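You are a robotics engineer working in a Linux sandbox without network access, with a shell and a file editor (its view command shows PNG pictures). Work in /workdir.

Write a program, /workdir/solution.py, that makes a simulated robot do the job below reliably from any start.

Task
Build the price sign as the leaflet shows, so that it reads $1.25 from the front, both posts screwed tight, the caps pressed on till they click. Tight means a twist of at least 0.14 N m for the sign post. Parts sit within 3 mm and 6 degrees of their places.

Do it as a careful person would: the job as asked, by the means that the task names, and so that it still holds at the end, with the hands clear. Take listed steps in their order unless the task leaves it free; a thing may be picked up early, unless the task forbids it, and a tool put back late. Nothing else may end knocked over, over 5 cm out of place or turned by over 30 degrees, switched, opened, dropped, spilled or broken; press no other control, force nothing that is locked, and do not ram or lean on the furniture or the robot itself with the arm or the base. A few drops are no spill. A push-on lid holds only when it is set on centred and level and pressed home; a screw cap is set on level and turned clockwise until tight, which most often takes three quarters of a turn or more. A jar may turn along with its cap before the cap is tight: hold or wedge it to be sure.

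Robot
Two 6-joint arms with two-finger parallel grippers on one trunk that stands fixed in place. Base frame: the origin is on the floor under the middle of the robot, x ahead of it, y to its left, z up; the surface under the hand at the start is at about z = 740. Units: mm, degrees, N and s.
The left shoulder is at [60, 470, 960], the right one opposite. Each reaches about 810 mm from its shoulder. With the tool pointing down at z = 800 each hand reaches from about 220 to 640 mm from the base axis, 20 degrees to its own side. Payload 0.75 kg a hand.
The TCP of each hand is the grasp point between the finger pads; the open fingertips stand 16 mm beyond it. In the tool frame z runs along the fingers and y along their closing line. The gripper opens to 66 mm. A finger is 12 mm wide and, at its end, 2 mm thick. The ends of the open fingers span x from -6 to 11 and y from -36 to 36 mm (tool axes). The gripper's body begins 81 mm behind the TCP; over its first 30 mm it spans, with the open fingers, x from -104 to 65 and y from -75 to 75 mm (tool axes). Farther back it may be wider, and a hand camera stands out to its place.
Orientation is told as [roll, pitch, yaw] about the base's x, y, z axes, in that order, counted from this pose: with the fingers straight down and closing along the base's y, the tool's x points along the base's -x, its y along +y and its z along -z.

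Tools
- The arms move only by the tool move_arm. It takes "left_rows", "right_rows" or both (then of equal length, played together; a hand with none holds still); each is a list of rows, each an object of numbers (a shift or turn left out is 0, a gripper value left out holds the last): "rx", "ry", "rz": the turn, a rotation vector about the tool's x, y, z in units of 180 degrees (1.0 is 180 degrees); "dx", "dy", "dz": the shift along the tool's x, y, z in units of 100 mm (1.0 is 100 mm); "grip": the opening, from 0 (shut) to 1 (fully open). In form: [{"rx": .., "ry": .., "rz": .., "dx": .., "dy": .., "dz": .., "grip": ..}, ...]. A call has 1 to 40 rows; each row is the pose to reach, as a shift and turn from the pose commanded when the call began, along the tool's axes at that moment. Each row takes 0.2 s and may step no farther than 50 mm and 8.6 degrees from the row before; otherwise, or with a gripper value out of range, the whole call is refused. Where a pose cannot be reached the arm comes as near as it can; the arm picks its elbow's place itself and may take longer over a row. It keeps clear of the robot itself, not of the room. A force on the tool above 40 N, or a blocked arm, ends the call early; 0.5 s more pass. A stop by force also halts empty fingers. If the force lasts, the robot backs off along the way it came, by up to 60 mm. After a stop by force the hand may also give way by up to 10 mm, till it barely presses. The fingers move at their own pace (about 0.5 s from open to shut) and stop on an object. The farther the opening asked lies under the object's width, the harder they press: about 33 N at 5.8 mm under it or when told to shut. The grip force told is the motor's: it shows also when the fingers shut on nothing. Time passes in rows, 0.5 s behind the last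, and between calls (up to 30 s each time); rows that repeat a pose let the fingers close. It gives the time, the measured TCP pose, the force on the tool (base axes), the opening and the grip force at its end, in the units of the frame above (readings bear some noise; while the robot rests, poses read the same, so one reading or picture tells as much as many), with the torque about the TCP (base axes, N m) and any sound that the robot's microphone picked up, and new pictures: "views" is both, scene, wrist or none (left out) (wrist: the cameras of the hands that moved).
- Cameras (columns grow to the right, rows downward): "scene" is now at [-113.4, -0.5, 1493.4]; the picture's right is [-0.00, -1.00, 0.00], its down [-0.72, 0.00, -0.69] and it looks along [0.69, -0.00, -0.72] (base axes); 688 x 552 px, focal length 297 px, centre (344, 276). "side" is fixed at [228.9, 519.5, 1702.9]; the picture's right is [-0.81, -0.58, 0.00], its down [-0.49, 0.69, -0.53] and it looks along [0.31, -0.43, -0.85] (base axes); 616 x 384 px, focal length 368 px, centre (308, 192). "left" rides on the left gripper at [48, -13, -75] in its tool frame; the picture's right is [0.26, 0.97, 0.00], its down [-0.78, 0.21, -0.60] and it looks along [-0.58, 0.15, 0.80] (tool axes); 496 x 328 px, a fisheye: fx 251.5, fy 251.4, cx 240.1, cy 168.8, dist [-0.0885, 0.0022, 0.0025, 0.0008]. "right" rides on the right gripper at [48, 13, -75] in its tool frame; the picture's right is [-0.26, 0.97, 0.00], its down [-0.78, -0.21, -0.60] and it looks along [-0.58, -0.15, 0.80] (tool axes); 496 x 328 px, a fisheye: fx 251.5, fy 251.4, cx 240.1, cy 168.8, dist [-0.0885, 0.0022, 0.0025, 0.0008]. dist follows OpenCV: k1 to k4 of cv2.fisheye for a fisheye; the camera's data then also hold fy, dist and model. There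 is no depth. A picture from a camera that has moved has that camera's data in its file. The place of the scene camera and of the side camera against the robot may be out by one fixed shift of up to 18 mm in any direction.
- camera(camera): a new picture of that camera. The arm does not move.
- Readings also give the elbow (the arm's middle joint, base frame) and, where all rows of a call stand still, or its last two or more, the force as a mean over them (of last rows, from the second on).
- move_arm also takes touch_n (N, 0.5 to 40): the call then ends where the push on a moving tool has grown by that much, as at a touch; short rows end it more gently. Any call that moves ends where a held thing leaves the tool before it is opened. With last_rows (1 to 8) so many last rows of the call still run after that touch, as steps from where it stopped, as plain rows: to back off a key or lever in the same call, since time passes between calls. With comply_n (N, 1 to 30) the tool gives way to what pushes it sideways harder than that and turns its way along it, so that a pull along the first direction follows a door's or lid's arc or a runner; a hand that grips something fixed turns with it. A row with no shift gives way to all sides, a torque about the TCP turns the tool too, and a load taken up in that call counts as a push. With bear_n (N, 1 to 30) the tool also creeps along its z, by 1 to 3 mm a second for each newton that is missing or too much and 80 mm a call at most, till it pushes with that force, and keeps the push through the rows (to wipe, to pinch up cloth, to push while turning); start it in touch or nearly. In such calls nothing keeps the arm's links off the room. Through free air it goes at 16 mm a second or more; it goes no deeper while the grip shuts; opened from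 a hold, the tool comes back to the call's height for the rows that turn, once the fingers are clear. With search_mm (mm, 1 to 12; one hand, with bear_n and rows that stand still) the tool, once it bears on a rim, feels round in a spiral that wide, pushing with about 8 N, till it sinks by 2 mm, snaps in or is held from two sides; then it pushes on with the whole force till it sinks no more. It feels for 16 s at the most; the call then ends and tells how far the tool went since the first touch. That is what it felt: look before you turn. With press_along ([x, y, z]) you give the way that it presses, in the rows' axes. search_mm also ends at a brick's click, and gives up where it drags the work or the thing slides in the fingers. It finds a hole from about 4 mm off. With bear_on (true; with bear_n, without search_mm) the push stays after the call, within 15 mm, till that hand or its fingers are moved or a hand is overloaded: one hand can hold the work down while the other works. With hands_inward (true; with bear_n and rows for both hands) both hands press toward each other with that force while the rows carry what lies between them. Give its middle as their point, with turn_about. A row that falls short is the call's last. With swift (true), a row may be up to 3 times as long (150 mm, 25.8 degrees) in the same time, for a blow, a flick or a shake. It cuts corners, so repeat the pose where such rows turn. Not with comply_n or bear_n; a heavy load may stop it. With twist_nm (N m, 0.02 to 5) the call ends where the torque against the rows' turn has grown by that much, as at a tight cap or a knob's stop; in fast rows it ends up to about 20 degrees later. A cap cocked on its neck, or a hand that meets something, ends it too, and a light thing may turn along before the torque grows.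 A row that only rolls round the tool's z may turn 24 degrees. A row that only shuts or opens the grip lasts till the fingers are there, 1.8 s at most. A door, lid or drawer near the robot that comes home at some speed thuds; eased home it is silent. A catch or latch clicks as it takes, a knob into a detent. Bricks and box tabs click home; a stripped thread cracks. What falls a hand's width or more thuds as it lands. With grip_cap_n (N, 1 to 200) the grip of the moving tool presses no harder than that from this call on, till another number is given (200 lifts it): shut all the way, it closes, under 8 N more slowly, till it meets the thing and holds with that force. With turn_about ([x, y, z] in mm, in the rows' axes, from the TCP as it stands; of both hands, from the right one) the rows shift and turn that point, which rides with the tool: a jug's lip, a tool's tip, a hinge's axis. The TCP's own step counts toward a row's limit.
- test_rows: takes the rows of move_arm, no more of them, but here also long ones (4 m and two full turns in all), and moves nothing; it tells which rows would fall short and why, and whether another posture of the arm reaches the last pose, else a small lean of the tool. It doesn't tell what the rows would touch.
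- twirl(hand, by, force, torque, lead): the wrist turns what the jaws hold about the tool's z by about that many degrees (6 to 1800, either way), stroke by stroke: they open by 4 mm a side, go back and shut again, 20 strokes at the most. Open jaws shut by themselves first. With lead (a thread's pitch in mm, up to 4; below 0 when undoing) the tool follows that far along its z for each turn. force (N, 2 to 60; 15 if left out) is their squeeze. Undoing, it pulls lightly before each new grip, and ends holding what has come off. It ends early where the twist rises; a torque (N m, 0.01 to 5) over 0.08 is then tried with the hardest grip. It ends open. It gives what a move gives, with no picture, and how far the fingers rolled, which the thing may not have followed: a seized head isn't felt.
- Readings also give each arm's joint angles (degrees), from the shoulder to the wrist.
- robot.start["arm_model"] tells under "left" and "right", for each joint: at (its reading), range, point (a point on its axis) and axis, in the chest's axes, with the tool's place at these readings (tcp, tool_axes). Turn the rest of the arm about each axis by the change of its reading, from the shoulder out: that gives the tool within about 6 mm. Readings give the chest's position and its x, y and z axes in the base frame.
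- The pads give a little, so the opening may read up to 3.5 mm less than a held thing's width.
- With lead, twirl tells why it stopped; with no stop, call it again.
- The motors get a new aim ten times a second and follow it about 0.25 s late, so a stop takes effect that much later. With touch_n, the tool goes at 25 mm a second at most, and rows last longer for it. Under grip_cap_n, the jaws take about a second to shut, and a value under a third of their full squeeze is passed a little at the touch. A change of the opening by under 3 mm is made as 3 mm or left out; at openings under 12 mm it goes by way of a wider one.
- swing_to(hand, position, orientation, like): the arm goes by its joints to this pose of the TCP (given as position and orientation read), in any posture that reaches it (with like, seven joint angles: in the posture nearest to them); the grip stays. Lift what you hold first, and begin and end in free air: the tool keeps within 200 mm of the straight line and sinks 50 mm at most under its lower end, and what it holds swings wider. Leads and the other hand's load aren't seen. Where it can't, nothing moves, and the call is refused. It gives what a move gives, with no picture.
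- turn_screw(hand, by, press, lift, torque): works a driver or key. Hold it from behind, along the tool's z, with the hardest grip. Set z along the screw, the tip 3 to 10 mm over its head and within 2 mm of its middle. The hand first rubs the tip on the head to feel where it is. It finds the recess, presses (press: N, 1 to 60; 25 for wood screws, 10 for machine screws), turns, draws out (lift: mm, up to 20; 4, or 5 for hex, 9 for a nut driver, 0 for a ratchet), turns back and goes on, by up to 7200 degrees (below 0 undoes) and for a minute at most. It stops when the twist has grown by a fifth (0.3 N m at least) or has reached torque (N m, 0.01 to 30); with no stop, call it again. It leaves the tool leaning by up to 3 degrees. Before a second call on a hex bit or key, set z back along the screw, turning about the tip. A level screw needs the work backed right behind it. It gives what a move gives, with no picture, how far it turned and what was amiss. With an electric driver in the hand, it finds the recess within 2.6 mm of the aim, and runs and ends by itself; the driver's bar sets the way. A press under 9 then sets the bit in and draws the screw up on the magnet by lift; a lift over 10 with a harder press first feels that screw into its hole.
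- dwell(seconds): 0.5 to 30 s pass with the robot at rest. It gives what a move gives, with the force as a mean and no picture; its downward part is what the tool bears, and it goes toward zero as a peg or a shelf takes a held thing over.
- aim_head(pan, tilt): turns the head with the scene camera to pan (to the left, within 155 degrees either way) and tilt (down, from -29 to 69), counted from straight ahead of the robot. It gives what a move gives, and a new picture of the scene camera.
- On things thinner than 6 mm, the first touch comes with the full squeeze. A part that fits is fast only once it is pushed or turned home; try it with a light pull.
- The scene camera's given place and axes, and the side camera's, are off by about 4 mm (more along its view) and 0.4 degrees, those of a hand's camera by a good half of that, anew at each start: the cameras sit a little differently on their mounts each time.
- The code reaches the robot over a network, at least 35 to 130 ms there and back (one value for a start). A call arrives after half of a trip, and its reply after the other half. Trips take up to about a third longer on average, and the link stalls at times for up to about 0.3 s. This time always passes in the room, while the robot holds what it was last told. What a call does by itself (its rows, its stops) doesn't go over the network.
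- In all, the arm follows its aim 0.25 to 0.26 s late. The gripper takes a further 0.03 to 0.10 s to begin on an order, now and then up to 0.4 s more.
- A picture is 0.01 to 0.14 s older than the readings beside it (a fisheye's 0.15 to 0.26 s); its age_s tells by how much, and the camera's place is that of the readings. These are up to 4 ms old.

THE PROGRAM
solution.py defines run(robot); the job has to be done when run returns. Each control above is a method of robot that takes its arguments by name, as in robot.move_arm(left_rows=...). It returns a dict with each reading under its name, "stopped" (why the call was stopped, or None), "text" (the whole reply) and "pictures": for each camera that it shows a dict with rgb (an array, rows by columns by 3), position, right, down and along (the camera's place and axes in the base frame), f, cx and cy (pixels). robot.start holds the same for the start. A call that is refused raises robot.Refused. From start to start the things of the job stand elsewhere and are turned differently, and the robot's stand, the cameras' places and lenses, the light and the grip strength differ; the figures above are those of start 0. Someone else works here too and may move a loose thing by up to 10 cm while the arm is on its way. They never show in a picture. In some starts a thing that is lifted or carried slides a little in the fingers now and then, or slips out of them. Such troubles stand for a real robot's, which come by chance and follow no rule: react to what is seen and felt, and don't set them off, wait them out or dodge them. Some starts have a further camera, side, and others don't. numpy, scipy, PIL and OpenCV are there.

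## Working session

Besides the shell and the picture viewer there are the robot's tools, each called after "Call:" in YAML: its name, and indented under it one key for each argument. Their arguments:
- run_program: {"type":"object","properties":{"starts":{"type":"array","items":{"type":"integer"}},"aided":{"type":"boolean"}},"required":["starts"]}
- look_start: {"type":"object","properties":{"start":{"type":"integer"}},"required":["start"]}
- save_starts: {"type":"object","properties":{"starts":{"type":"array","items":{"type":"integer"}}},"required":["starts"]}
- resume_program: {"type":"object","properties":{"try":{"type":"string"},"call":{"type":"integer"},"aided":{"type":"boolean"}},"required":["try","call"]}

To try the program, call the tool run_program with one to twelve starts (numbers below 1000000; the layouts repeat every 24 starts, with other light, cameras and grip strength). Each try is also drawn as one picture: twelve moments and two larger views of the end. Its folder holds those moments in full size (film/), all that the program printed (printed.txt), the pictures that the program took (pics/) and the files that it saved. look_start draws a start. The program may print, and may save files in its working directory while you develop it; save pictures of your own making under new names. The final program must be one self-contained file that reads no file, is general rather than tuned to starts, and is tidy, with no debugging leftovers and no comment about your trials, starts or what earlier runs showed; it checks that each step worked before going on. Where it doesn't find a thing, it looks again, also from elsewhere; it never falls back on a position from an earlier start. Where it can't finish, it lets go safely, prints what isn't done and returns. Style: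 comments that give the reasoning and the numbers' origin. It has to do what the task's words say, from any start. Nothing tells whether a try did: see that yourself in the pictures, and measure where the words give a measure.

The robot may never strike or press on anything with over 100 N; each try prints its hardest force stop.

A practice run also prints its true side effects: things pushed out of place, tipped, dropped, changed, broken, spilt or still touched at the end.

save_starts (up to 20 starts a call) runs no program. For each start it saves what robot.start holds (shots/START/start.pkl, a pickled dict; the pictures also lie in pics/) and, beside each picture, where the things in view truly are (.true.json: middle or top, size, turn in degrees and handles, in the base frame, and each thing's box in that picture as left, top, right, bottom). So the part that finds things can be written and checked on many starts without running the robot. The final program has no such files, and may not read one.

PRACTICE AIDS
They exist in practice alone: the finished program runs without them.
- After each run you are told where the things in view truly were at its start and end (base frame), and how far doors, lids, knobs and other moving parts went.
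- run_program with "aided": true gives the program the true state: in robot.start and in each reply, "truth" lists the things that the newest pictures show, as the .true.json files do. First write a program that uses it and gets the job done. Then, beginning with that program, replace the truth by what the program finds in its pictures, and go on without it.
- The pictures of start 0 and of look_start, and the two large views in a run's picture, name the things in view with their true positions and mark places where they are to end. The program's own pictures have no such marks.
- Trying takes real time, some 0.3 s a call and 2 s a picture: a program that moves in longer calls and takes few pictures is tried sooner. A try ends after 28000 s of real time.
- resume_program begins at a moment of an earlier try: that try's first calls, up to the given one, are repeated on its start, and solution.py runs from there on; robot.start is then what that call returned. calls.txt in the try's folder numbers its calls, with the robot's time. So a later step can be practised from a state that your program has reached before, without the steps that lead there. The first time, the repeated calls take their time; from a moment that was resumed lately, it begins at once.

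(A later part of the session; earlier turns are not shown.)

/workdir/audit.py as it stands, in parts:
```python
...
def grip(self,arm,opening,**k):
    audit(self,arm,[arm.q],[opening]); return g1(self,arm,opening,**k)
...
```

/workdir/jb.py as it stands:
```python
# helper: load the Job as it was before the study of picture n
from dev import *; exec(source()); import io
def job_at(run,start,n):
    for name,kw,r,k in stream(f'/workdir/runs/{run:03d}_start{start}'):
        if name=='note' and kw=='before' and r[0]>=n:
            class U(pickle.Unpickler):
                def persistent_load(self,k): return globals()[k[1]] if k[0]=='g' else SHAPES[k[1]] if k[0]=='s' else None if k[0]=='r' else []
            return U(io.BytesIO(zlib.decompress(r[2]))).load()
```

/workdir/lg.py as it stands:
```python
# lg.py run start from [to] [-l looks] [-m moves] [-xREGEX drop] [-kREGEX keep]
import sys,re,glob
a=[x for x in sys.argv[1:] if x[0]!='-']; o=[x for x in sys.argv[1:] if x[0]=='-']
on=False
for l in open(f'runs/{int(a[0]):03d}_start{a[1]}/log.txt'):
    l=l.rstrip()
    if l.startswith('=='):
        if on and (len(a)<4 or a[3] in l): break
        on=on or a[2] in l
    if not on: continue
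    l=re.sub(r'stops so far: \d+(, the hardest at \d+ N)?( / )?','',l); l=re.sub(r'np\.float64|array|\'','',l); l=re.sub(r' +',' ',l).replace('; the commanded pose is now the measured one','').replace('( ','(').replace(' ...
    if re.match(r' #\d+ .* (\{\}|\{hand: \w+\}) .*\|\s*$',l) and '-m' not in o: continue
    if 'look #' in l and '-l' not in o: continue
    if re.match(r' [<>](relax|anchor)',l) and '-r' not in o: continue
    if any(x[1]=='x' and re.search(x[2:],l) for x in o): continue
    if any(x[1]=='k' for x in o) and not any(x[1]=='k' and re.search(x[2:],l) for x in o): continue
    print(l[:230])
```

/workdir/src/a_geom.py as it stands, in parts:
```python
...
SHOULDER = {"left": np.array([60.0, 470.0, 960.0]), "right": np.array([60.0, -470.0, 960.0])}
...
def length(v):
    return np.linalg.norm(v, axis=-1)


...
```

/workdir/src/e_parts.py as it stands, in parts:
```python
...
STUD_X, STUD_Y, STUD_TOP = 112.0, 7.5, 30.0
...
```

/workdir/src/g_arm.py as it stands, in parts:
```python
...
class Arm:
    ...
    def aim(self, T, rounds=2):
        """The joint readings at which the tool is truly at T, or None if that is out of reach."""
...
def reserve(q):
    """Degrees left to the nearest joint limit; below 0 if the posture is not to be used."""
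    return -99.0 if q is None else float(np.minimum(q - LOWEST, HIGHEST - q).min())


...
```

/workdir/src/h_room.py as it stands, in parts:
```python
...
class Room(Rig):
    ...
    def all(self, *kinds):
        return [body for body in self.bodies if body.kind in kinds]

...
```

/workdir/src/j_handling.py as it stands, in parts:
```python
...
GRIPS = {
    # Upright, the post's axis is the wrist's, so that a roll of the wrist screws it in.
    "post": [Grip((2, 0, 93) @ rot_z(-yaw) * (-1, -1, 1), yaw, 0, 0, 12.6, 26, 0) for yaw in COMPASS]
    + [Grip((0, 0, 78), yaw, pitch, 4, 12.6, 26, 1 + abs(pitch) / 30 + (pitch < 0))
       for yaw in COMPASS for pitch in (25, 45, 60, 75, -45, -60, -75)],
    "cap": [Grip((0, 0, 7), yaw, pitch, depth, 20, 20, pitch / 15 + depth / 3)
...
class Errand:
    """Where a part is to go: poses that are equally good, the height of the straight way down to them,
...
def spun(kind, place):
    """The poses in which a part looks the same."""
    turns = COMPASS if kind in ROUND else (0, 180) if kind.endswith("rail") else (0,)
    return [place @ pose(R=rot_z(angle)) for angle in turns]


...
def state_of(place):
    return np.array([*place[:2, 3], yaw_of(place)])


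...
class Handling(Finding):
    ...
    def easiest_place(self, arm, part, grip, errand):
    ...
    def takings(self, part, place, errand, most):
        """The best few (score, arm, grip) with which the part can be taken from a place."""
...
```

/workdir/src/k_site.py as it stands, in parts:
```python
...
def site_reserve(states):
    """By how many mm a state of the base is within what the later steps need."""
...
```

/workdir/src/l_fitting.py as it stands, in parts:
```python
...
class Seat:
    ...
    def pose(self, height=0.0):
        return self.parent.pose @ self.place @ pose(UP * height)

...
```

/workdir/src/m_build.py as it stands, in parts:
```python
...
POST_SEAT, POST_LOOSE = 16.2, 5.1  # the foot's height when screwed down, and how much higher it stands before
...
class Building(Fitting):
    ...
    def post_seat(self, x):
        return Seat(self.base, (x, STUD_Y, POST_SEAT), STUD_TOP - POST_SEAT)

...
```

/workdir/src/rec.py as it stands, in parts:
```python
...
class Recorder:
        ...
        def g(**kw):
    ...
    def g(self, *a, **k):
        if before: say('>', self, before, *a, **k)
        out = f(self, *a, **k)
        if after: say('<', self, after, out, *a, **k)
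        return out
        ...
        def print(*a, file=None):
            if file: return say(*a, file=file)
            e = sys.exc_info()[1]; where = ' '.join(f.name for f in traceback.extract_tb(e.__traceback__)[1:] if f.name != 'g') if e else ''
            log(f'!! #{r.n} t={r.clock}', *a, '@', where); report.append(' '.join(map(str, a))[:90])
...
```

Call:
run_program:
  starts: [108,109,110,111,112,113,114,115,116,117,118,119]

```text
start 108: the program ran to its end; ended at 1387 s after 827 calls; force stops 0; side effects: none; picture: runs/023_start108/film.png
truly, at the start (base frame, mm): sign base middle [457.0, 70.0, 755.0], turned 177.0 degrees; tile rail middle [419.0, -272.0, 750.0], turned -64.0 degrees; five tile middle [588.0, -162.0, 780.0], turned -90.0 degrees; dollar tile middle [588.0, -266.0, 780.0], turned -90.0 degrees; point tile middle [588.0, -318.0, 780.0], turned -90.0 degrees; two tile middle [653.0, -188.0, 812.0], turned -90.0 degrees; one tile middle [653.0, -292.0, 812.0], turned -90.0 degrees; grooved rail middle [534.0, -259.0, 751.0], turned -86.0 degrees; red header card middle [660.0, 320.0, 786.0], turned -90.0 degrees; white foot card middle [616.0, 320.0, 767.0], turned -90.0 degrees; sign post middle [394.0, 259.0, 813.0], turned 57.0 degrees; sign post middle [559.0, 235.0, 813.0], turned 89.0 degrees; post cap middle [379.0, 376.0, 751.0], turned 83.0 degrees; post cap middle [463.0, 457.0, 751.0], turned 114.0 degrees; three tile middle [588.0, -214.0, 780.0], turned -90.0 degrees; seven tile middle [653.0, -240.0, 812.0], turned -90.0 degrees
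truly, at the end (base frame, mm): sign base middle [342.0, 123.0, 755.0], turned -27.0 degrees; tile rail middle [345.0, 129.0, 806.0], turned 153.0 degrees; five tile middle [411.0, 96.0, 838.0], turned -27.0 degrees; dollar tile middle [279.0, 162.0, 838.0], turned -27.0 degrees; point tile middle [344.0, 129.0, 838.0], turned -27.0 degrees; two tile middle [374.0, 115.0, 838.0], turned -27.0 degrees; one tile middle [315.0, 143.0, 838.0], turned -27.0 degrees; grooved rail middle [345.0, 130.0, 880.0], turned 153.0 degrees; red header card middle [345.0, 130.0, 921.0], turned -26.0 degrees; white foot card middle [327.0, 95.0, 767.0], turned -27.0 degrees; sign post middle [445.0, 80.0, 829.0], turned -165.0 degrees; sign post middle [245.0, 180.0, 829.0], turned -142.0 degrees; post cap middle [445.0, 80.0, 903.0], turned 87.0 degrees; post cap middle [245.0, 180.0, 903.0], turned 58.0 degrees; divider middle [513.0, -515.0, 773.0], turned 0.0 degrees; divider middle [513.0, -555.0, 773.0], turned 0.0 degrees
t=1386.5

start 109: the program ran to its end; ended at 1406 s after 896 calls; force stops 2, the hardest at 40 N; side effects: none; picture: runs/023_start109/film.png
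truly, at the start (base frame, mm): sign base middle [410.0, 70.0, 755.0], turned 80.0 degrees; tile rail middle [385.0, -263.0, 750.0], turned 73.0 degrees; five tile middle [588.0, -162.0, 780.0], turned -90.0 degrees; dollar tile middle [588.0, -266.0, 780.0], turned -90.0 degrees; point tile middle [588.0, -318.0, 780.0], turned -90.0 degrees; two tile middle [653.0, -188.0, 812.0], turned -90.0 degrees; one tile middle [653.0, -292.0, 812.0], turned -90.0 degrees; grooved rail middle [472.0, -224.0, 751.0], turned -94.0 degrees; red header card middle [660.0, 320.0, 786.0], turned -90.0 degrees; white foot card middle [616.0, 320.0, 767.0], turned -90.0 degrees; sign post middle [396.0, 251.0, 813.0], turned 71.0 degrees; sign post middle [552.0, 291.0, 813.0], turned 85.0 degrees; post cap middle [360.0, 302.0, 751.0], turned 114.0 degrees; post cap middle [583.0, 342.0, 751.0], turned 124.0 degrees; divider middle [513.0, -635.0, 773.0], turned 0.0 degrees; divider middle [513.0, -595.0, 773.0], turned 0.0 degrees
truly, at the end (base frame, mm): sign base middle [339.0, 114.0, 755.0], turned -27.0 degrees; tile rail middle [342.0, 121.0, 806.0], turned -27.0 degrees; five tile middle [408.0, 86.0, 838.0], turned -27.0 degrees; dollar tile middle [276.0, 154.0, 838.0], turned -27.0 degrees; point tile middle [342.0, 120.0, 838.0], turned -27.0 degrees; two tile middle [371.0, 105.0, 838.0], turned -27.0 degrees; one tile middle [313.0, 135.0, 838.0], turned -27.0 degrees; grooved rail middle [343.0, 121.0, 880.0], turned 153.0 degrees; red header card middle [344.0, 121.0, 921.0], turned -27.0 degrees; white foot card middle [324.0, 85.0, 767.0], turned -27.0 degrees; sign post middle [442.0, 70.0, 829.0], turned -148.0 degrees; sign post middle [243.0, 172.0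, 829.0], turned -157.0 degrees; post cap middle [442.0, 70.0, 903.0], turned 91.0 degrees; post cap middle [243.0, 172.0, 903.0], turned 65.0 degrees; divider middle [513.0, -515.0, 773.0], turned 0.0 degrees; divider middle [513.0, -555.0, 773.0], turned 0.0 degrees
t=1405.7 bringing the base within reach: the base is not where it was; the tile rail: the right arm was stopped: stopped in row 5 (right hand): the held thing le; the header card: a straight move is out of reach

start 110: the program ran to its end; ended at 1238 s after 742 calls; force stops 0; side effects: none; picture: runs/023_start110/film.png
truly, at the start (base frame, mm): sign base middle [511.0, 88.0, 755.0], turned -9.0 degrees; tile rail middle [284.0, -102.0, 750.0], turned 95.0 degrees; five tile middle [588.0, -112.0, 780.0], turned -90.0 degrees; dollar tile middle [588.0, -216.0, 780.0], turned -90.0 degrees; point tile middle [588.0, -268.0, 780.0], turned -90.0 degrees; two tile middle [653.0, -138.0, 812.0], turned -90.0 degrees; one tile middle [653.0, -242.0, 812.0], turned -90.0 degrees; grooved rail middle [410.0, -192.0, 751.0], turned 66.0 degrees; red header card middle [660.0, 370.0, 786.0], turned -90.0 degrees; white foot card middle [616.0, 370.0, 767.0], turned -90.0 degrees; sign post middle [394.0, 254.0, 813.0], turned 88.0 degrees; sign post middle [463.0, 280.0, 813.0], turned 101.0 degrees; post cap middle [402.0, 379.0, 751.0], turned 94.0 degrees; post cap middle [388.0, 463.0, 751.0], turned -23.0 degrees; three tile middle [588.0, -164.0, 780.0], turned -90.0 degrees; seven tile middle [653.0, -190.0, 812.0], turned -90.0 degrees
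truly, at the end (base frame, mm): sign base middle [354.0, 119.0, 755.0], turned -26.0 degrees; tile rail middle [357.0, 125.0, 806.0], turned 154.0 degrees; five tile middle [424.0, 93.0, 838.0], turned -26.0 degrees; dollar tile middle [291.0, 157.0, 838.0], turned -26.0 degrees; point tile middle [357.0, 125.0, 838.0], turned -26.0 degrees; two tile middle [386.0, 111.0, 838.0], turned -26.0 degrees; one tile middle [327.0, 140.0, 838.0], turned -26.0 degrees; grooved rail middle [358.0, 125.0, 880.0], turned -26.0 degrees; red header card middle [358.0, 124.0, 921.0], turned -26.0 degrees; white foot card middle [340.0, 90.0, 767.0], turned -26.0 degrees; sign post middle [458.0, 77.0, 829.0], turned -156.0 degrees; sign post middle [257.0, 175.0, 829.0], turned -126.0 degrees; post cap middle [458.0, 77.0, 903.0], turned -54.0 degrees; post cap middle [257.0, 175.0, 903.0], turned -79.0 degrees; divider middle [513.0, -465.0, 773.0], turned 0.0 degrees; divider middle [513.0, -505.0, 773.0], turned 0.0 degrees
t=1238.1

start 111: the program ran to its end; ended at 1292 s after 834 calls; force stops 0; side effects: none; picture: runs/023_start111/film.png
truly, at the start (base frame, mm): sign base middle [480.0, 81.0, 755.0], turned 142.0 degrees; tile rail middle [360.0, -224.0, 750.0], turned -29.0 degrees; five tile middle [588.0, -162.0, 780.0], turned -90.0 degrees; dollar tile middle [588.0, -266.0, 780.0], turned -90.0 degrees; point tile middle [588.0, -318.0, 780.0], turned -90.0 degrees; two tile middle [653.0, -188.0, 812.0], turned -90.0 degrees; one tile middle [653.0, -292.0, 812.0], turned -90.0 degrees; grooved rail middle [537.0, -186.0, 751.0], turned -94.0 degrees; red header card middle [660.0, 320.0, 786.0], turned -90.0 degrees; white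 foot card middle [616.0, 320.0, 767.0], turned -90.0 degrees; sign post middle [425.0, 255.0, 813.0], turned 88.0 degrees; sign post middle [494.0, 252.0, 813.0], turned 91.0 degrees; post cap middle [516.0, 420.0, 751.0], turned -140.0 degrees; post cap middle [361.0, 520.0, 751.0], turned 138.0 degrees; divider middle [513.0, -635.0, 773.0], turned 0.0 degrees; divider middle [513.0, -595.0, 773.0], turned 0.0 degrees
truly, at the end (base frame, mm): sign base middle [357.0, 122.0, 755.0], turned -19.0 degrees; tile rail middle [359.0, 129.0, 806.0], turned 162.0 degrees; five tile middle [430.0, 106.0, 838.0], turned -18.0 degrees; dollar tile middle [289.0, 152.0, 838.0], turned -18.0 degrees; point tile middle [359.0, 129.0, 838.0], turned -18.0 degrees; two tile middle [390.0, 119.0, 838.0], turned -18.0 degrees; one tile middle [328.0, 140.0, 838.0], turned -18.0 degrees; grooved rail middle [360.0, 129.0, 880.0], turned -19.0 degrees; red header card middle [360.0, 128.0, 921.0], turned -19.0 degrees; white foot card middle [347.0, 91.0, 767.0], turned -19.0 degrees; sign post middle [466.0, 93.0, 829.0], turned -178.0 degrees; sign post middle [254.0, 165.0, 829.0], turned -144.0 degrees; post cap middle [466.0, 93.0, 903.0], turned 51.0 degrees; post cap middle [254.0, 165.0, 903.0], turned 89.0 degrees; divider middle [513.0, -515.0, 773.0], turned 0.0 degrees; divider middle [513.0, -555.0, 773.0], turned 0.0 degrees
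t=1292.0

start 112: the program ran to its end; ended at 1220 s after 545 calls; force stops 1, the hardest at 40 N; side effects: none; picture: runs/023_start112/film.png
truly, at the start (base frame, mm): sign base middle [398.0, 155.0, 755.0], turned 176.0 degrees; tile rail middle [448.0, -61.0, 750.0], turned 73.0 degrees; five tile middle [588.0, -162.0, 780.0], turned -90.0 degrees; dollar tile middle [588.0, -266.0, 780.0], turned -90.0 degrees; point tile middle [588.0, -318.0, 780.0], turned -90.0 degrees; two tile middle [653.0, -188.0, 812.0], turned -90.0 degrees; one tile middle [653.0, -292.0, 812.0], turned -90.0 degrees; grooved rail middle [515.0, -337.0, 751.0], turned 110.0 degrees; red header card middle [660.0, 320.0, 786.0], turned -90.0 degrees; white foot card middle [616.0, 320.0, 767.0], turned -90.0 degrees; sign post middle [422.0, 246.0, 813.0], turned 125.0 degrees; sign post middle [480.0, 342.0, 813.0], turned 86.0 degrees; post cap middle [580.0, 426.0, 751.0], turned -134.0 degrees; post cap middle [504.0, 472.0, 751.0], turned 71.0 degrees
truly, at the end (base frame, mm): sign base middle [337.0, 102.0, 755.0], turned -44.0 degrees; tile rail middle [261.0, -75.0, 750.0], turned 105.0 degrees; five tile middle [588.0, -162.0, 780.0], turned -90.0 degrees; dollar tile middle [588.0, -266.0, 780.0], turned -90.0 degrees; point tile middle [588.0, -318.0, 780.0], turned -90.0 degrees; two tile middle [653.0, -188.0, 812.0], turned -90.0 degrees; one tile middle [653.0, -292.0, 812.0], turned -90.0 degrees; grooved rail middle [515.0, -337.0, 751.0], turned 110.0 degrees; red header card middle [660.0, 320.0, 786.0], turned -90.0 degrees; white foot card middle [616.0, 320.0, 767.0], turned -90.0 degrees; sign post middle [380.0, 402.0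, 813.0], turned -139.0 degrees; sign post middle [480.0, 342.0, 813.0], turned 86.0 degrees; post cap middle [580.0, 426.0, 751.0], turned -134.0 degrees; post cap middle [504.0, 472.0, 751.0], turned 71.0 degrees; divider middle [513.0, -515.0, 773.0], turned 0.0 degrees; divider middle [513.0, -555.0, 773.0], turned 0.0 degrees
t=1219.6 screwing on the right post: no grip on the post suits; screwing on the right post: no grip on the post suits; screwing on the right post: no grip on the post suits; screwing on the right post: no grip on the post suits; screwing on the right post: no grip on the post suits; screwing on the right post: no grip on the post suits; FAILED screwing on the right post

start 113: the program ran to its end; ended at 148 s after 108 calls; force stops 1, the hardest at 40 N; side effects: none; picture: runs/023_start113/film.png
truly, at the start (base frame, mm): sign base middle [465.0, 43.0, 755.0], turned -77.0 degrees; tile rail middle [525.0, -290.0, 750.0], turned -79.0 degrees; five tile middle [588.0, -162.0, 780.0], turned -90.0 degrees; dollar tile middle [588.0, -266.0, 780.0], turned -90.0 degrees; point tile middle [588.0, -318.0, 780.0], turned -90.0 degrees; two tile middle [653.0, -188.0, 812.0], turned -90.0 degrees; one tile middle [653.0, -292.0, 812.0], turned -90.0 degrees; grooved rail middle [383.0, -227.0, 751.0], turned -57.0 degrees; red header card middle [660.0, 320.0, 786.0], turned -90.0 degrees; white foot card middle [616.0, 320.0, 767.0], turned -90.0 degrees; sign post middle [544.0, 294.0, 813.0], turned 121.0 degrees; sign post middle [538.0, 225.0, 813.0], turned 111.0 degrees; post cap middle [416.0, 313.0, 751.0], turned -178.0 degrees; post cap middle [505.0, 379.0, 751.0], turned -143.0 degrees; divider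 middle [513.0, -635.0, 773.0], turned 0.0 degrees; divider middle [513.0, -595.0, 773.0], turned 0.0 degrees
truly, at the end (base frame, mm): sign base middle [344.0, 91.0, 755.0], turned -37.0 degrees; tile rail middle [525.0, -290.0, 750.0], turned -79.0 degrees; five tile middle [588.0, -162.0, 780.0], turned -90.0 degrees; dollar tile middle [588.0, -266.0, 780.0], turned -90.0 degrees; point tile middle [588.0, -318.0, 780.0], turned -90.0 degrees; two tile middle [653.0, -188.0, 812.0], turned -90.0 degrees; one tile middle [653.0, -292.0, 812.0], turned -90.0 degrees; grooved rail middle [383.0, -227.0, 751.0], turned -57.0 degrees; red header card middle [660.0, 320.0, 786.0], turned -90.0 degrees; white foot card middle [616.0, 320.0, 767.0], turned -90.0 degrees; sign post middle [544.0, 294.0, 813.0], turned 121.0 degrees; sign post middle [538.0, 225.0, 813.0], turned 111.0 degrees; post cap middle [416.0, 313.0, 751.0], turned -178.0 degrees; post cap middle [505.0, 379.0, 751.0], turned -143.0 degrees; divider middle [513.0, -515.0, 773.0], turned 0.0 degrees; divider middle [513.0, -555.0, 773.0], turned 0.0 degrees
t=148.5 screwing on the right post: the post cannot be moved from where it is; screwing on the right post: the post cannot be moved from where it is; screwing on the right post: the post cannot be moved from where it is; screwing on the right post: the post cannot be moved from where it is; screwing on the right post: the post cannot be moved from where it is; screwing on the right post: the post cannot be moved from where it is; FAILED screwing on the right post

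start 114: the program ran to its end; ended at 1672 s after 1071 calls; force stops 0; side effects: none; picture: runs/023_start114/film.png
truly, at the start (base frame, mm): sign base middle [592.0, 65.0, 755.0], turned 113.0 degrees; tile rail middle [485.0, -279.0, 750.0], turned -76.0 degrees; five tile middle [588.0, -162.0, 780.0], turned -90.0 degrees; dollar tile middle [588.0, -266.0, 780.0], turned -90.0 degrees; point tile middle [588.0, -318.0, 780.0], turned -90.0 degrees; two tile middle [653.0, -188.0, 812.0], turned -90.0 degrees; one tile middle [653.0, -292.0, 812.0], turned -90.0 degrees; grooved rail middle [346.0, -134.0, 751.0], turned -106.0 degrees; red header card middle [660.0, 320.0, 786.0], turned -90.0 degrees; white foot card middle [616.0, 320.0, 767.0], turned -90.0 degrees; sign post middle [404.0, 183.0, 813.0], turned 123.0 degrees; sign post middle [417.0, 272.0, 813.0], turned 119.0 degrees; post cap middle [451.0, 354.0, 751.0], turned 106.0 degrees; post cap middle [394.0, 483.0, 751.0], turned -130.0 degrees
truly, at the end (base frame, mm): sign base middle [349.0, 120.0, 755.0], turned -20.0 degrees; tile rail middle [351.0, 126.0, 806.0], turned 160.0 degrees; five tile middle [420.0, 101.0, 838.0], turned -19.0 degrees; dollar tile middle [282.0, 152.0, 838.0], turned -20.0 degrees; point tile middle [351.0, 126.0, 838.0], turned -20.0 degrees; two tile middle [382.0, 115.0, 838.0], turned -20.0 degrees; one tile middle [320.0, 138.0, 838.0], turned -20.0 degrees; grooved rail middle [352.0, 127.0, 880.0], turned 160.0 degrees; red header card middle [352.0, 127.0, 921.0], turned -20.0 degrees; white foot card middle [337.0, 89.0, 767.0], turned -20.0 degrees; sign post middle [457.0, 88.0, 829.0], turned -60.0 degrees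; sign post middle [247.0, 165.0, 829.0], turned -111.0 degrees; post cap middle [457.0, 88.0, 903.0], turned 86.0 degrees; post cap middle [247.0, 165.0, 903.0], turned -178.0 degrees; divider middle [513.0, -515.0, 773.0], turned 0.0 degrees; divider middle [513.0, -555.0, 773.0], turned 0.0 degrees
t=1671.7 bringing the base within reach: the base is not where it was; bringing the base within reach: the base is not where it was

start 115: the program ran to its end; ended at 1317 s after 861 calls; force stops 0; side effects: none; picture: runs/023_start115/film.png
truly, at the start (base frame, mm): sign base middle [423.0, 99.0, 755.0], turned 164.0 degrees; tile rail middle [585.0, -61.0, 750.0], turned -8.0 degrees; five tile middle [588.0, -162.0, 780.0], turned -90.0 degrees; dollar tile middle [588.0, -266.0, 780.0], turned -90.0 degrees; point tile middle [588.0, -318.0, 780.0], turned -90.0 degrees; two tile middle [653.0, -188.0, 812.0], turned -90.0 degrees; one tile middle [653.0, -292.0, 812.0], turned -90.0 degrees; grooved rail middle [408.0, -171.0, 751.0], turned -91.0 degrees; red header card middle [660.0, 320.0, 786.0], turned -90.0 degrees; white foot card middle [616.0, 320.0, 767.0], turned -90.0 degrees; sign post middle [389.0, 253.0, 813.0], turned 80.0 degrees; sign post middle [380.0, 313.0, 813.0], turned 114.0 degrees; post cap middle [575.0, 319.0, 751.0], turned 66.0 degrees; post cap middle [600.0, 494.0, 751.0], turned 10.0 degrees; divider middle [513.0, -635.0, 773.0], turned 0.0 degrees; divider middle [513.0, -595.0, 773.0], turned 0.0 degrees
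truly, at the end (base frame, mm): sign base middle [367.0, 125.0, 755.0], turned -26.0 degrees; tile rail middle [369.0, 132.0, 806.0], turned 154.0 degrees; five tile middle [436.0, 99.0, 838.0], turned -26.0 degrees; dollar tile middle [303.0, 163.0, 838.0], turned -26.0 degrees; point tile middle [369.0, 132.0, 838.0], turned -26.0 degrees; two tile middle [399.0, 117.0, 838.0], turned -26.0 degrees; one tile middle [340.0, 146.0, 838.0], turned -26.0 degrees; grooved rail middle [370.0, 132.0, 880.0], turned 154.0 degrees; red header card middle [371.0, 132.0, 921.0], turned -26.0 degrees; white foot card middle [352.0, 97.0, 767.0], turned -26.0 degrees; sign post middle [471.0, 83.0, 829.0], turned 111.0 degrees; sign post middle [269.0, 181.0, 829.0], turned -106.0 degrees; post cap middle [471.0, 83.0, 903.0], turned 40.0 degrees; post cap middle [269.0, 181.0, 903.0], turned -45.0 degrees; divider middle [513.0, -515.0, 773.0], turned 0.0 degrees; divider middle [513.0, -555.0, 773.0], turned 0.0 degrees
t=1317.0

start 116: the program ran to its end; ended at 1232 s after 768 calls; force stops 0; side effects: none; picture: runs/023_start116/film.png
truly, at the start (base frame, mm): sign base middle [407.0, 86.0, 755.0], turned 29.0 degrees; tile rail middle [357.0, -244.0, 750.0], turned 53.0 degrees; five tile middle [588.0, -162.0, 780.0], turned -90.0 degrees; dollar tile middle [588.0, -266.0, 780.0], turned -90.0 degrees; point tile middle [588.0, -318.0, 780.0], turned -90.0 degrees; two tile middle [653.0, -188.0, 812.0], turned -90.0 degrees; one tile middle [653.0, -292.0, 812.0], turned -90.0 degrees; grooved rail middle [504.0, -179.0, 751.0], turned -82.0 degrees; red header card middle [660.0, 320.0, 786.0], turned -90.0 degrees; white foot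 card middle [616.0, 320.0, 767.0], turned -90.0 degrees; sign post middle [511.0, 229.0, 813.0], turned 103.0 degrees; sign post middle [409.0, 233.0, 813.0], turned 74.0 degrees; post cap middle [426.0, 284.0, 751.0], turned 107.0 degrees; post cap middle [496.0, 302.0, 751.0], turned 127.0 degrees; three tile middle [588.0, -214.0, 780.0], turned -90.0 degrees; seven tile middle [653.0, -240.0, 812.0], turned -90.0 degrees
truly, at the end (base frame, mm): sign base middle [348.0, 99.0, 755.0], turned -14.0 degrees; tile rail middle [349.0, 106.0, 806.0], turned -14.0 degrees; five tile middle [421.0, 88.0, 838.0], turned -14.0 degrees; dollar tile middle [277.0, 123.0, 838.0], turned -14.0 degrees; point tile middle [349.0, 106.0, 838.0], turned -14.0 degrees; two tile middle [381.0, 98.0, 838.0], turned -14.0 degrees; one tile middle [317.0, 114.0, 838.0], turned -14.0 degrees; grooved rail middle [350.0, 106.0, 880.0], turned 166.0 degrees; red header card middle [350.0, 105.0, 921.0], turned -14.0 degrees; white foot card middle [339.0, 68.0, 768.0], turned -14.0 degrees; sign post middle [241.0, 134.0, 829.0], turned -128.0 degrees; sign post middle [458.0, 79.0, 829.0], turned -154.0 degrees; post cap middle [458.0, 79.0, 903.0], turned -57.0 degrees; post cap middle [241.0, 134.0, 903.0], turned 83.0 degrees; divider middle [513.0, -515.0, 773.0], turned 0.0 degrees; divider middle [513.0, -555.0, 773.0], turned 0.0 degrees
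t=1231.7

start 117: the program ran to its end; ended at 1246 s after 792 calls; force stops 0; side effects: none; picture: runs/023_start117/film.png
truly, at the start (base frame, mm): sign base middle [460.0, 68.0, 755.0], turned -128.0 degrees; tile rail middle [466.0, -277.0, 750.0], turned -94.0 degrees; five tile middle [588.0, -162.0, 780.0], turned -90.0 degrees; dollar tile middle [588.0, -266.0, 780.0], turned -90.0 degrees; point tile middle [588.0, -318.0, 780.0], turned -90.0 degrees; two tile middle [653.0, -188.0, 812.0], turned -90.0 degrees; one tile middle [653.0, -292.0, 812.0], turned -90.0 degrees; grooved rail middle [534.0, -256.0, 751.0], turned -94.0 degrees; red header card middle [660.0, 320.0, 786.0], turned -90.0 degrees; white foot card middle [616.0, 320.0, 767.0], turned -90.0 degrees; sign post middle [444.0, 263.0, 813.0], turned 87.0 degrees; sign post middle [512.0, 345.0, 813.0], turned 72.0 degrees; post cap middle [336.0, 231.0, 751.0], turned 86.0 degrees; post cap middle [392.0, 514.0, 751.0], turned 115.0 degrees; divider middle [513.0, -635.0, 773.0], turned 0.0 degrees; divider middle [513.0, -595.0, 773.0], turned 0.0 degrees
truly, at the end (base frame, mm): sign base middle [341.0, 120.0, 755.0], turned -22.0 degrees; tile rail middle [343.0, 126.0, 806.0], turned 158.0 degrees; five tile middle [411.0, 98.0, 838.0], turned -22.0 degrees; dollar tile middle [275.0, 154.0, 838.0], turned -22.0 degrees; point tile middle [343.0, 126.0, 838.0], turned -22.0 degrees; two tile middle [373.0, 113.0, 838.0], turned -22.0 degrees; one tile middle [312.0, 138.0, 838.0], turned -22.0 degrees; grooved rail middle [344.0, 126.0, 880.0], turned 158.0 degrees; red header card middle [344.0, 125.0, 921.0], turned -22.0 degrees; white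 foot card middle [328.0, 90.0, 767.0], turned -22.0 degrees; sign post middle [447.0, 84.0, 829.0], turned 177.0 degrees; sign post middle [240.0, 169.0, 829.0], turned 172.0 degrees; post cap middle [447.0, 84.0, 903.0], turned -27.0 degrees; post cap middle [240.0, 169.0, 903.0], turned 63.0 degrees; divider middle [513.0, -515.0, 773.0], turned 0.0 degrees; divider middle [513.0, -555.0, 773.0], turned 0.0 degrees
t=1246.3

start 118: the program ran to its end; ended at 1217 s after 782 calls; force stops 0; side effects: none; picture: runs/023_start118/film.png
truly, at the start (base frame, mm): sign base middle [467.0, 43.0, 755.0], turned 18.0 degrees; tile rail middle [369.0, -224.0, 750.0], turned 98.0 degrees; five tile middle [588.0, -162.0, 780.0], turned -90.0 degrees; dollar tile middle [588.0, -266.0, 780.0], turned -90.0 degrees; point tile middle [588.0, -318.0, 780.0], turned -90.0 degrees; two tile middle [653.0, -188.0, 812.0], turned -90.0 degrees; one tile middle [653.0, -292.0, 812.0], turned -90.0 degrees; grooved rail middle [484.0, -284.0, 751.0], turned 99.0 degrees; red header card middle [660.0, 320.0, 786.0], turned -90.0 degrees; white foot card middle [616.0, 320.0, 767.0], turned -90.0 degrees; sign post middle [583.0, 227.0, 813.0], turned 51.0 degrees; sign post middle [406.0, 259.0, 813.0], turned 97.0 degrees; post cap middle [571.0, 373.0, 751.0], turned 104.0 degrees; post cap middle [455.0, 431.0, 751.0], turned 56.0 degrees; divider middle [513.0, -635.0, 773.0], turned 0.0 degrees; divider middle [513.0, -595.0, 773.0], turned 0.0 degrees
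truly, at the end (base frame, mm): sign base middle [344.0, 114.0, 755.0], turned -23.0 degrees; tile rail middle [346.0, 121.0, 806.0], turned -23.0 degrees; five tile middle [414.0, 92.0, 838.0], turned -23.0 degrees; dollar tile middle [278.0, 150.0, 838.0], turned -23.0 degrees; point tile middle [346.0, 121.0, 838.0], turned -23.0 degrees; two tile middle [376.0, 108.0, 838.0], turned -23.0 degrees; one tile middle [316.0, 134.0, 838.0], turned -23.0 degrees; grooved rail middle [347.0, 121.0, 880.0], turned -23.0 degrees; red header card middle [346.0, 120.0, 921.0], turned -23.0 degrees; white foot card middle [332.0, 84.0, 768.0], turned -23.0 degrees; sign post middle [244.0, 165.0, 829.0], turned 84.0 degrees; sign post middle [450.0, 77.0, 829.0], turned 164.0 degrees; post cap middle [244.0, 165.0, 903.0], turned 52.0 degrees; post cap middle [450.0, 77.0, 903.0], turned -117.0 degrees; divider middle [513.0, -515.0, 773.0], turned 0.0 degrees; divider middle [513.0, -555.0, 773.0], turned 0.0 degrees
t=1216.9

start 119: the program ran to its end; ended at 1324 s after 841 calls; force stops 0; side effects: none; picture: runs/023_start119/film.png
truly, at the start (base frame, mm): sign base middle [379.0, 70.0, 755.0], turned -51.0 degrees; tile rail middle [684.0, -351.0, 750.0], turned 7.0 degrees; five tile middle [588.0, -112.0, 780.0], turned -90.0 degrees; dollar tile middle [588.0, -216.0, 780.0], turned -90.0 degrees; point tile middle [588.0, -268.0, 780.0], turned -90.0 degrees; two tile middle [653.0, -138.0, 812.0], turned -90.0 degrees; one tile middle [653.0, -242.0, 812.0], turned -90.0 degrees; grooved rail middle [539.0, -145.0, 751.0], turned 85.0 degrees; red header card middle [660.0, 370.0, 786.0], turned -90.0 degrees; white foot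 card middle [616.0, 370.0, 767.0], turned -90.0 degrees; sign post middle [483.0, 288.0, 813.0], turned 113.0 degrees; sign post middle [353.0, 301.0, 813.0], turned 59.0 degrees; post cap middle [449.0, 452.0, 751.0], turned 33.0 degrees; post cap middle [577.0, 503.0, 751.0], turned -69.0 degrees; divider middle [513.0, -585.0, 773.0], turned 0.0 degrees; divider middle [513.0, -545.0, 773.0], turned 0.0 degrees
truly, at the end (base frame, mm): sign base middle [345.0, 128.0, 755.0], turned -25.0 degrees; tile rail middle [348.0, 135.0, 806.0], turned 155.0 degrees; five tile middle [415.0, 104.0, 838.0], turned -25.0 degrees; dollar tile middle [281.0, 165.0, 838.0], turned -25.0 degrees; point tile middle [348.0, 134.0, 838.0], turned -25.0 degrees; two tile middle [377.0, 121.0, 838.0], turned -25.0 degrees; one tile middle [318.0, 148.0, 838.0], turned -25.0 degrees; grooved rail middle [348.0, 135.0, 880.0], turned 155.0 degrees; red header card middle [348.0, 133.0, 921.0], turned -25.0 degrees; white foot card middle [332.0, 99.0, 767.0], turned -25.0 degrees; sign post middle [247.0, 182.0, 829.0], turned -82.0 degrees; sign post middle [450.0, 88.0, 829.0], turned -120.0 degrees; post cap middle [450.0, 88.0, 903.0], turned 7.0 degrees; post cap middle [247.0, 182.0, 903.0], turned -155.0 degrees; divider middle [513.0, -465.0, 773.0], turned 0.0 degrees; divider middle [513.0, -505.0, 773.0], turned 0.0 degrees
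t=1324.0
```

```bash
cd /workdir; grep -H '^!!' runs/023_*/log.txt | cut -c1-220; cat /tmp/audit.txt | cut -c1-700
```

```text
runs/023_start109/log.txt:!! #95 t=139.6 bringing the base within reach: the base is not where it was @ <lambda> place_base pull confirm
runs/023_start109/log.txt:!! #393 t=617.2 the tile rail: the right arm was stopped: stopped in row 5 (right hand): the held thing left the tool; the commanded pose is now the measured one @ hang_rail fetch_for fetch relo
runs/023_start109/log.txt:!! #796 t=1253.0 the header card: a straight move is out of reach @ slot_header fetch_for fetch take close_in slide
runs/023_start112/log.txt:!! #210 t=391.2 screwing on the right post: no grip on the post suits @ mount_post fetch_for fetch
runs/023_start112/log.txt:!! #279 t=556.2 screwing on the right post: no grip on the post suits @ mount_post fetch_for fetch
runs/023_start112/log.txt:!! #346 t=720.4 screwing on the right post: no grip on the post suits @ mount_post fetch_for fetch
runs/023_start112/log.txt:!! #413 t=884.7 screwing on the right post: no grip on the post suits @ mount_post fetch_for fetch
runs/023_start112/log.txt:!! #478 t=1048.1 screwing on the right post: no grip on the post suits @ mount_post fetch_for fetch
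runs/023_start112/log.txt:!! #542 t=1211.3 screwing on the right post: no grip on the post suits @ mount_post fetch_for fetch
runs/023_start113/log.txt:!! #91 t=129.6 screwing on the right post: the post cannot be moved from where it is @ mount_post fetch_for fetch relocate
runs/023_start113/log.txt:!! #94 t=131.3 screwing on the right post: the post cannot be moved from where it is @ mount_post fetch_for fetch relocate
runs/023_start113/log.txt:!! #97 t=133.4 screwing on the right post: the post cannot be moved from where it is @ mount_post fetch_for fetch relocate
runs/023_start113/log.txt:!! #100 t=136.0 screwing on the right post: the post cannot be moved from where it is @ mount_post fetch_for fetch relocate
runs/023_start113/log.txt:!! #103 t=138.2 screwing on the right post: the post cannot be moved from where it is @ mount_post fetch_for fetch relocate
runs/023_start113/log.txt:!! #106 t=140.4 screwing on the right post: the post cannot be moved from where it is @ mount_post fetch_for fetch relocate
runs/023_start114/log.txt:!! #89 t=140.3 bringing the base within reach: the base is not where it was @ <lambda> place_base pull confirm
runs/023_start114/log.txt:!! #277 t=403.6 bringing the base within reach: the base is not where it was @ <lambda> place_base pull confirm
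3 t=883   | tile take>close_in 2; tile leave>let_go -0; tile leave>back_off -0; point tile leave>let_go 2; point tile leave>back_off 2; post slot_tile>enter 2; tile slot_tile>enter 1; post leave>let_go 1; post leave>back_off 1
7 t=883   | tile take>close_in 2; tile leave>let_go -0; tile leave>back_off -0; point tile leave>let_go 2; point tile leave>back_off 2; post slot_tile>enter 2; tile slot_tile>enter 1; post leave>let_go 1; post leave>back_off 1
10 t=871   | tile take>close_in 2; tile leave>let_go -0; tile leave>back_off -0; point tile leave>let_go 2; point tile leave>back_off 2; post slot_tile>enter 2; tile slot_tile>enter 1; post leave>let_go 1; post leave>back_off 1
16 t=994   | tile take>close_in 2; tile leave>let_go -0; tile leave>back_off -0; point tile leave>let_go 2; point tile leave>back_off 2; post slot_tile>enter 2; tile slot_tile>enter 1; post leave>let_go 1; post leave>back_off 1
20 t=883   | post* pull>close_in 19; post* place_base>pull 19; tile take>close_in 2; tile leave>let_go -0; tile leave>back_off -0; point tile leave>let_go 2; point tile leave>back_off 2; post slot_tile>enter 2; tile slot_tile>enter 2; post leave>let_go 1; post leave>back_off 1
23 t=827   | tile take>close_in 2; tile leave>let_go -0; tile leave>back_off -0; point tile leave>let_go 2; point tile leave>back_off 2; post slot_tile>enter 2; tile slot_tile>enter 1; post leave>let_go 1; post leave>back_off 1
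```

```bash
cd /workdir && export OMP_NUM_THREADS=1; cat > t96.py <<'E'
from jb import *
for st,n in ((112,200),(113,91)):
    J=job_at(23,st,n); a=J.left; s=state_of(J.base.pose)
    print(st,s,'reserve',site_reserve(s[None]),'errors',a.errors[:6],a.errors[24:30])
    for x in (STUD_X,-STUD_X):
        seat=J.post_seat(x); g=GRIPS['post'][0]
        for h in (0,20,35,50):
            T=seat.pose(POST_LOOSE+h)@g.place; q=a.aim(T)
            print('  ',x,h,T[:3,3],length((T[:3,3]-SHOULDER['left'])[:2]).round(),q,reserve(q))
        post=J.all('post')[0]
        e=Errand(spun("post", seat.pose(POST_LOOSE)), 35, ("left",), lambda grip: grip.pitch == 0)
        print('  easiest',J.easiest_place(a,post,g,e)[0])
    for p in J.all('post'): print(' post',p.pose[:3,3],len(J.takings(p,p.pose,Errand([],0),12)),len(J.takings(p,p.pose,e,12)))
E
python t96.py; python lg.py 023 112 bringing screwing | cut -c1-200;  python lg.py 023 113 bringing screwing | cut -c1-200
```

```text
112 [336.9   97.51 -43.57] reserve [4.17] errors [-0.31  0.3  -0.66  2.09 -2.34 -0.63] [-9.3   1.85  2.09 -0.13  0.22  0.04]
   112.0 0 [423.91  25.06 854.32] 575.0 [50.5  56.25 38.61 -2.26 87.9   7.2 ] 10.747949443855688
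   112.0 20 [423.91  25.06 874.32] 575.0 [50.51 55.82 35.62 -2.26 91.32  7.2 ] 9.616742187780218
   112.0 35 [423.91  25.06 889.32] 575.0 [50.52 55.87 32.66 -2.26 94.23  7.19] 6.657572242487319
   112.0 50 [423.9   25.06 904.32] 575.0 [50.53 56.41 28.74 -2.26 97.61  7.19] 2.7437487516759482
  easiest None
   -112.0 0 [261.62 179.45 854.29] 354.0 [ 54.58  12.75 116.04  -2.29  53.88  11.39] 35.876387274748296
   -112.0 20 [261.61 179.45 874.29] 354.0 [ 54.6   10.44 114.73  -2.29  57.49  11.39] 39.48661260788601
   -112.0 35 [261.61 179.45 889.29] 354.0 [ 54.61   8.85 113.59  -2.28  60.22  11.39] 42.21837328330692
   -112.0 50 [261.61 179.45 904.29] 354.0 [ 54.62   7.39 112.31  -2.28  62.97  11.39] 44.965315718936246
  easiest 6.476979194269
 post [481.16 339.4  739.97] 30 12
 post [380.33 399.09 765.75] 31 12
113 [335.99  91.66 -39.74] reserve [1.88] errors [-0.38  0.61 -0.02 -0.51  1.52 -0.7 ] [-2.33  5.55  2.86 -0.09 -0.16  0.05]
   112.0 0 [427.68  25.19 854.3 ] 577.0 [51.08 56.36 37.8   0.51 83.84 11.48] 10.641979285744952
   112.0 20 [427.68  25.19 874.3 ] 577.0 [51.07 55.93 34.81  0.51 87.25 11.47] 8.809620969137391
   112.0 35 [427.68  25.19 889.3 ] 577.0 [51.07 55.98 31.84  0.51 90.15 11.47] 5.843824899226735
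   112.0 50 [427.68  25.19 904.3 ] 577.0 [51.07 56.53 27.91  0.51 93.53 11.46] 1.9099917449488792
  easiest None
   -112.0 0 [255.44 168.4  854.3 ] 359.0 [ 57.72  13.33 114.46   0.52  50.2   18.14] 32.19916709711588
   -112.0 20 [255.44 168.4  874.3 ] 359.0 [ 57.71  11.05 113.17   0.52  53.76  18.13] 35.76027067758894
   -112.0 35 [255.44 168.4  889.3 ] 359.0 [ 57.71   9.47 112.03   0.52  56.46  18.12] 38.4572423583221
   -112.0 50 [255.44 168.4  904.3 ] 359.0 [ 57.71   8.01 110.76   0.52  59.17  18.12] 41.171342136673964
  easiest 6.474655623261514
 post [531.91 234.49 739.95] 0 0
 post [531.97 234.52 739.96] 0 0
== bringing the base within reach #27 t=39.6 cpu=15
 >take #27 t=39.6 (right, tile rail, ([0., 0., 11.]), 0, 15, est [446.8 -65.3 750.1])
 <clasp #35 t=56.4 (tile rail, 21.4, 33.0)
 <take #38 t=59.2 (21.4, [0.35 0.06 -0.06 0.28 0.10 0.04])
 >set_down #38 t=59.2 (right, tile rail, ([260., -80., 105.]))
 >pull #47 t=71.7 (1, ([396.79, 151.59, 175.83]), ([346.61, 109.89, 322.63]), 32)
 <clasp #58 t=96.1 (stud, 7.1, 32.8)
 #67 t=110.3 move_arm left {} -> p[344.4, -32.0, 769.1] F[-2.2, 0.3, 0.0] T[-0.07, -0.1, 0.09] w7.1 | stopped in row 5 (left hand): the force on the tool passed its limit at 40 N (the readings are fro
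 <pull #74 t=117.8 (True, ([425.09, 38.76, -139.52]))
 >pull #74 t=117.8 (1, ([425.09, 38.76, -139.52]), ([340.31, 107.03, -39.4 ]), 27)
 <clasp #84 t=137.9 (stud, 7.1, 33.2)
 <pull #101 t=161.5 (True, ([529.82, 2.23, -94.55]))
 >pull #101 t=161.5 (0, ([529.82, 2.23, -94.55]), ([343., 110.24, -36.64]), 16)
 <clasp #111 t=177.4 (stud, 7.1, 33.2)
 <pull #122 t=191.6 (True, ([475.35, 20.05, -74.26]))
 >pull #122 t=191.6 (0, ([475.35, 20.05, -74.26]), ([349.89, 110.46, -35.89]), 12)
 <clasp #131 t=204.7 (stud, 7.3, 32.9)
 <pull #147 t=226.8 (True, ([336.68, 98.08, -43.56]))
== bringing the base within reach #30 t=47.0 cpu=16
 >pull #30 t=47.0 (0, ([460.51, 50.02, -77.07]), ([342.88, 106.6, -37.2 ]), 12)
 <clasp #40 t=64.1 (stud, 7.2, 32.5)
 <pull #56 t=85.4 (True, ([340.27, 140.95, -47. ]))
 >pull #56 t=85.4 (0, ([340.27, 140.95, -47. ]), ([343.71, 110.08, -36.44]), 4)
 <clasp #65 t=98.7 (stud, 7.2, 32.7)
 #67 t=101.9 move_arm left {} -> p[273.5, 193.7, 772.0] F[2.8, -6.0, 1.0] T[0.29, 0.11, -0.07] w7.2 | stopped in row 5 (left hand): the force on the tool passed its limit at 40 N (the readings are fro
 <pull #74 t=109.2 (True, ([343.86, 124.02, -43.57]))
 >pull #74 t=109.2 (0, ([343.86, 124.02, -43.57]), ([344.22, 106.63, -39.26]), 2)
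 <clasp #83 t=120.4 (stud, 7.2, 32.5)
 <pull #91 t=129.6 (True, ([339.63, 97.55, -36.32]))
```

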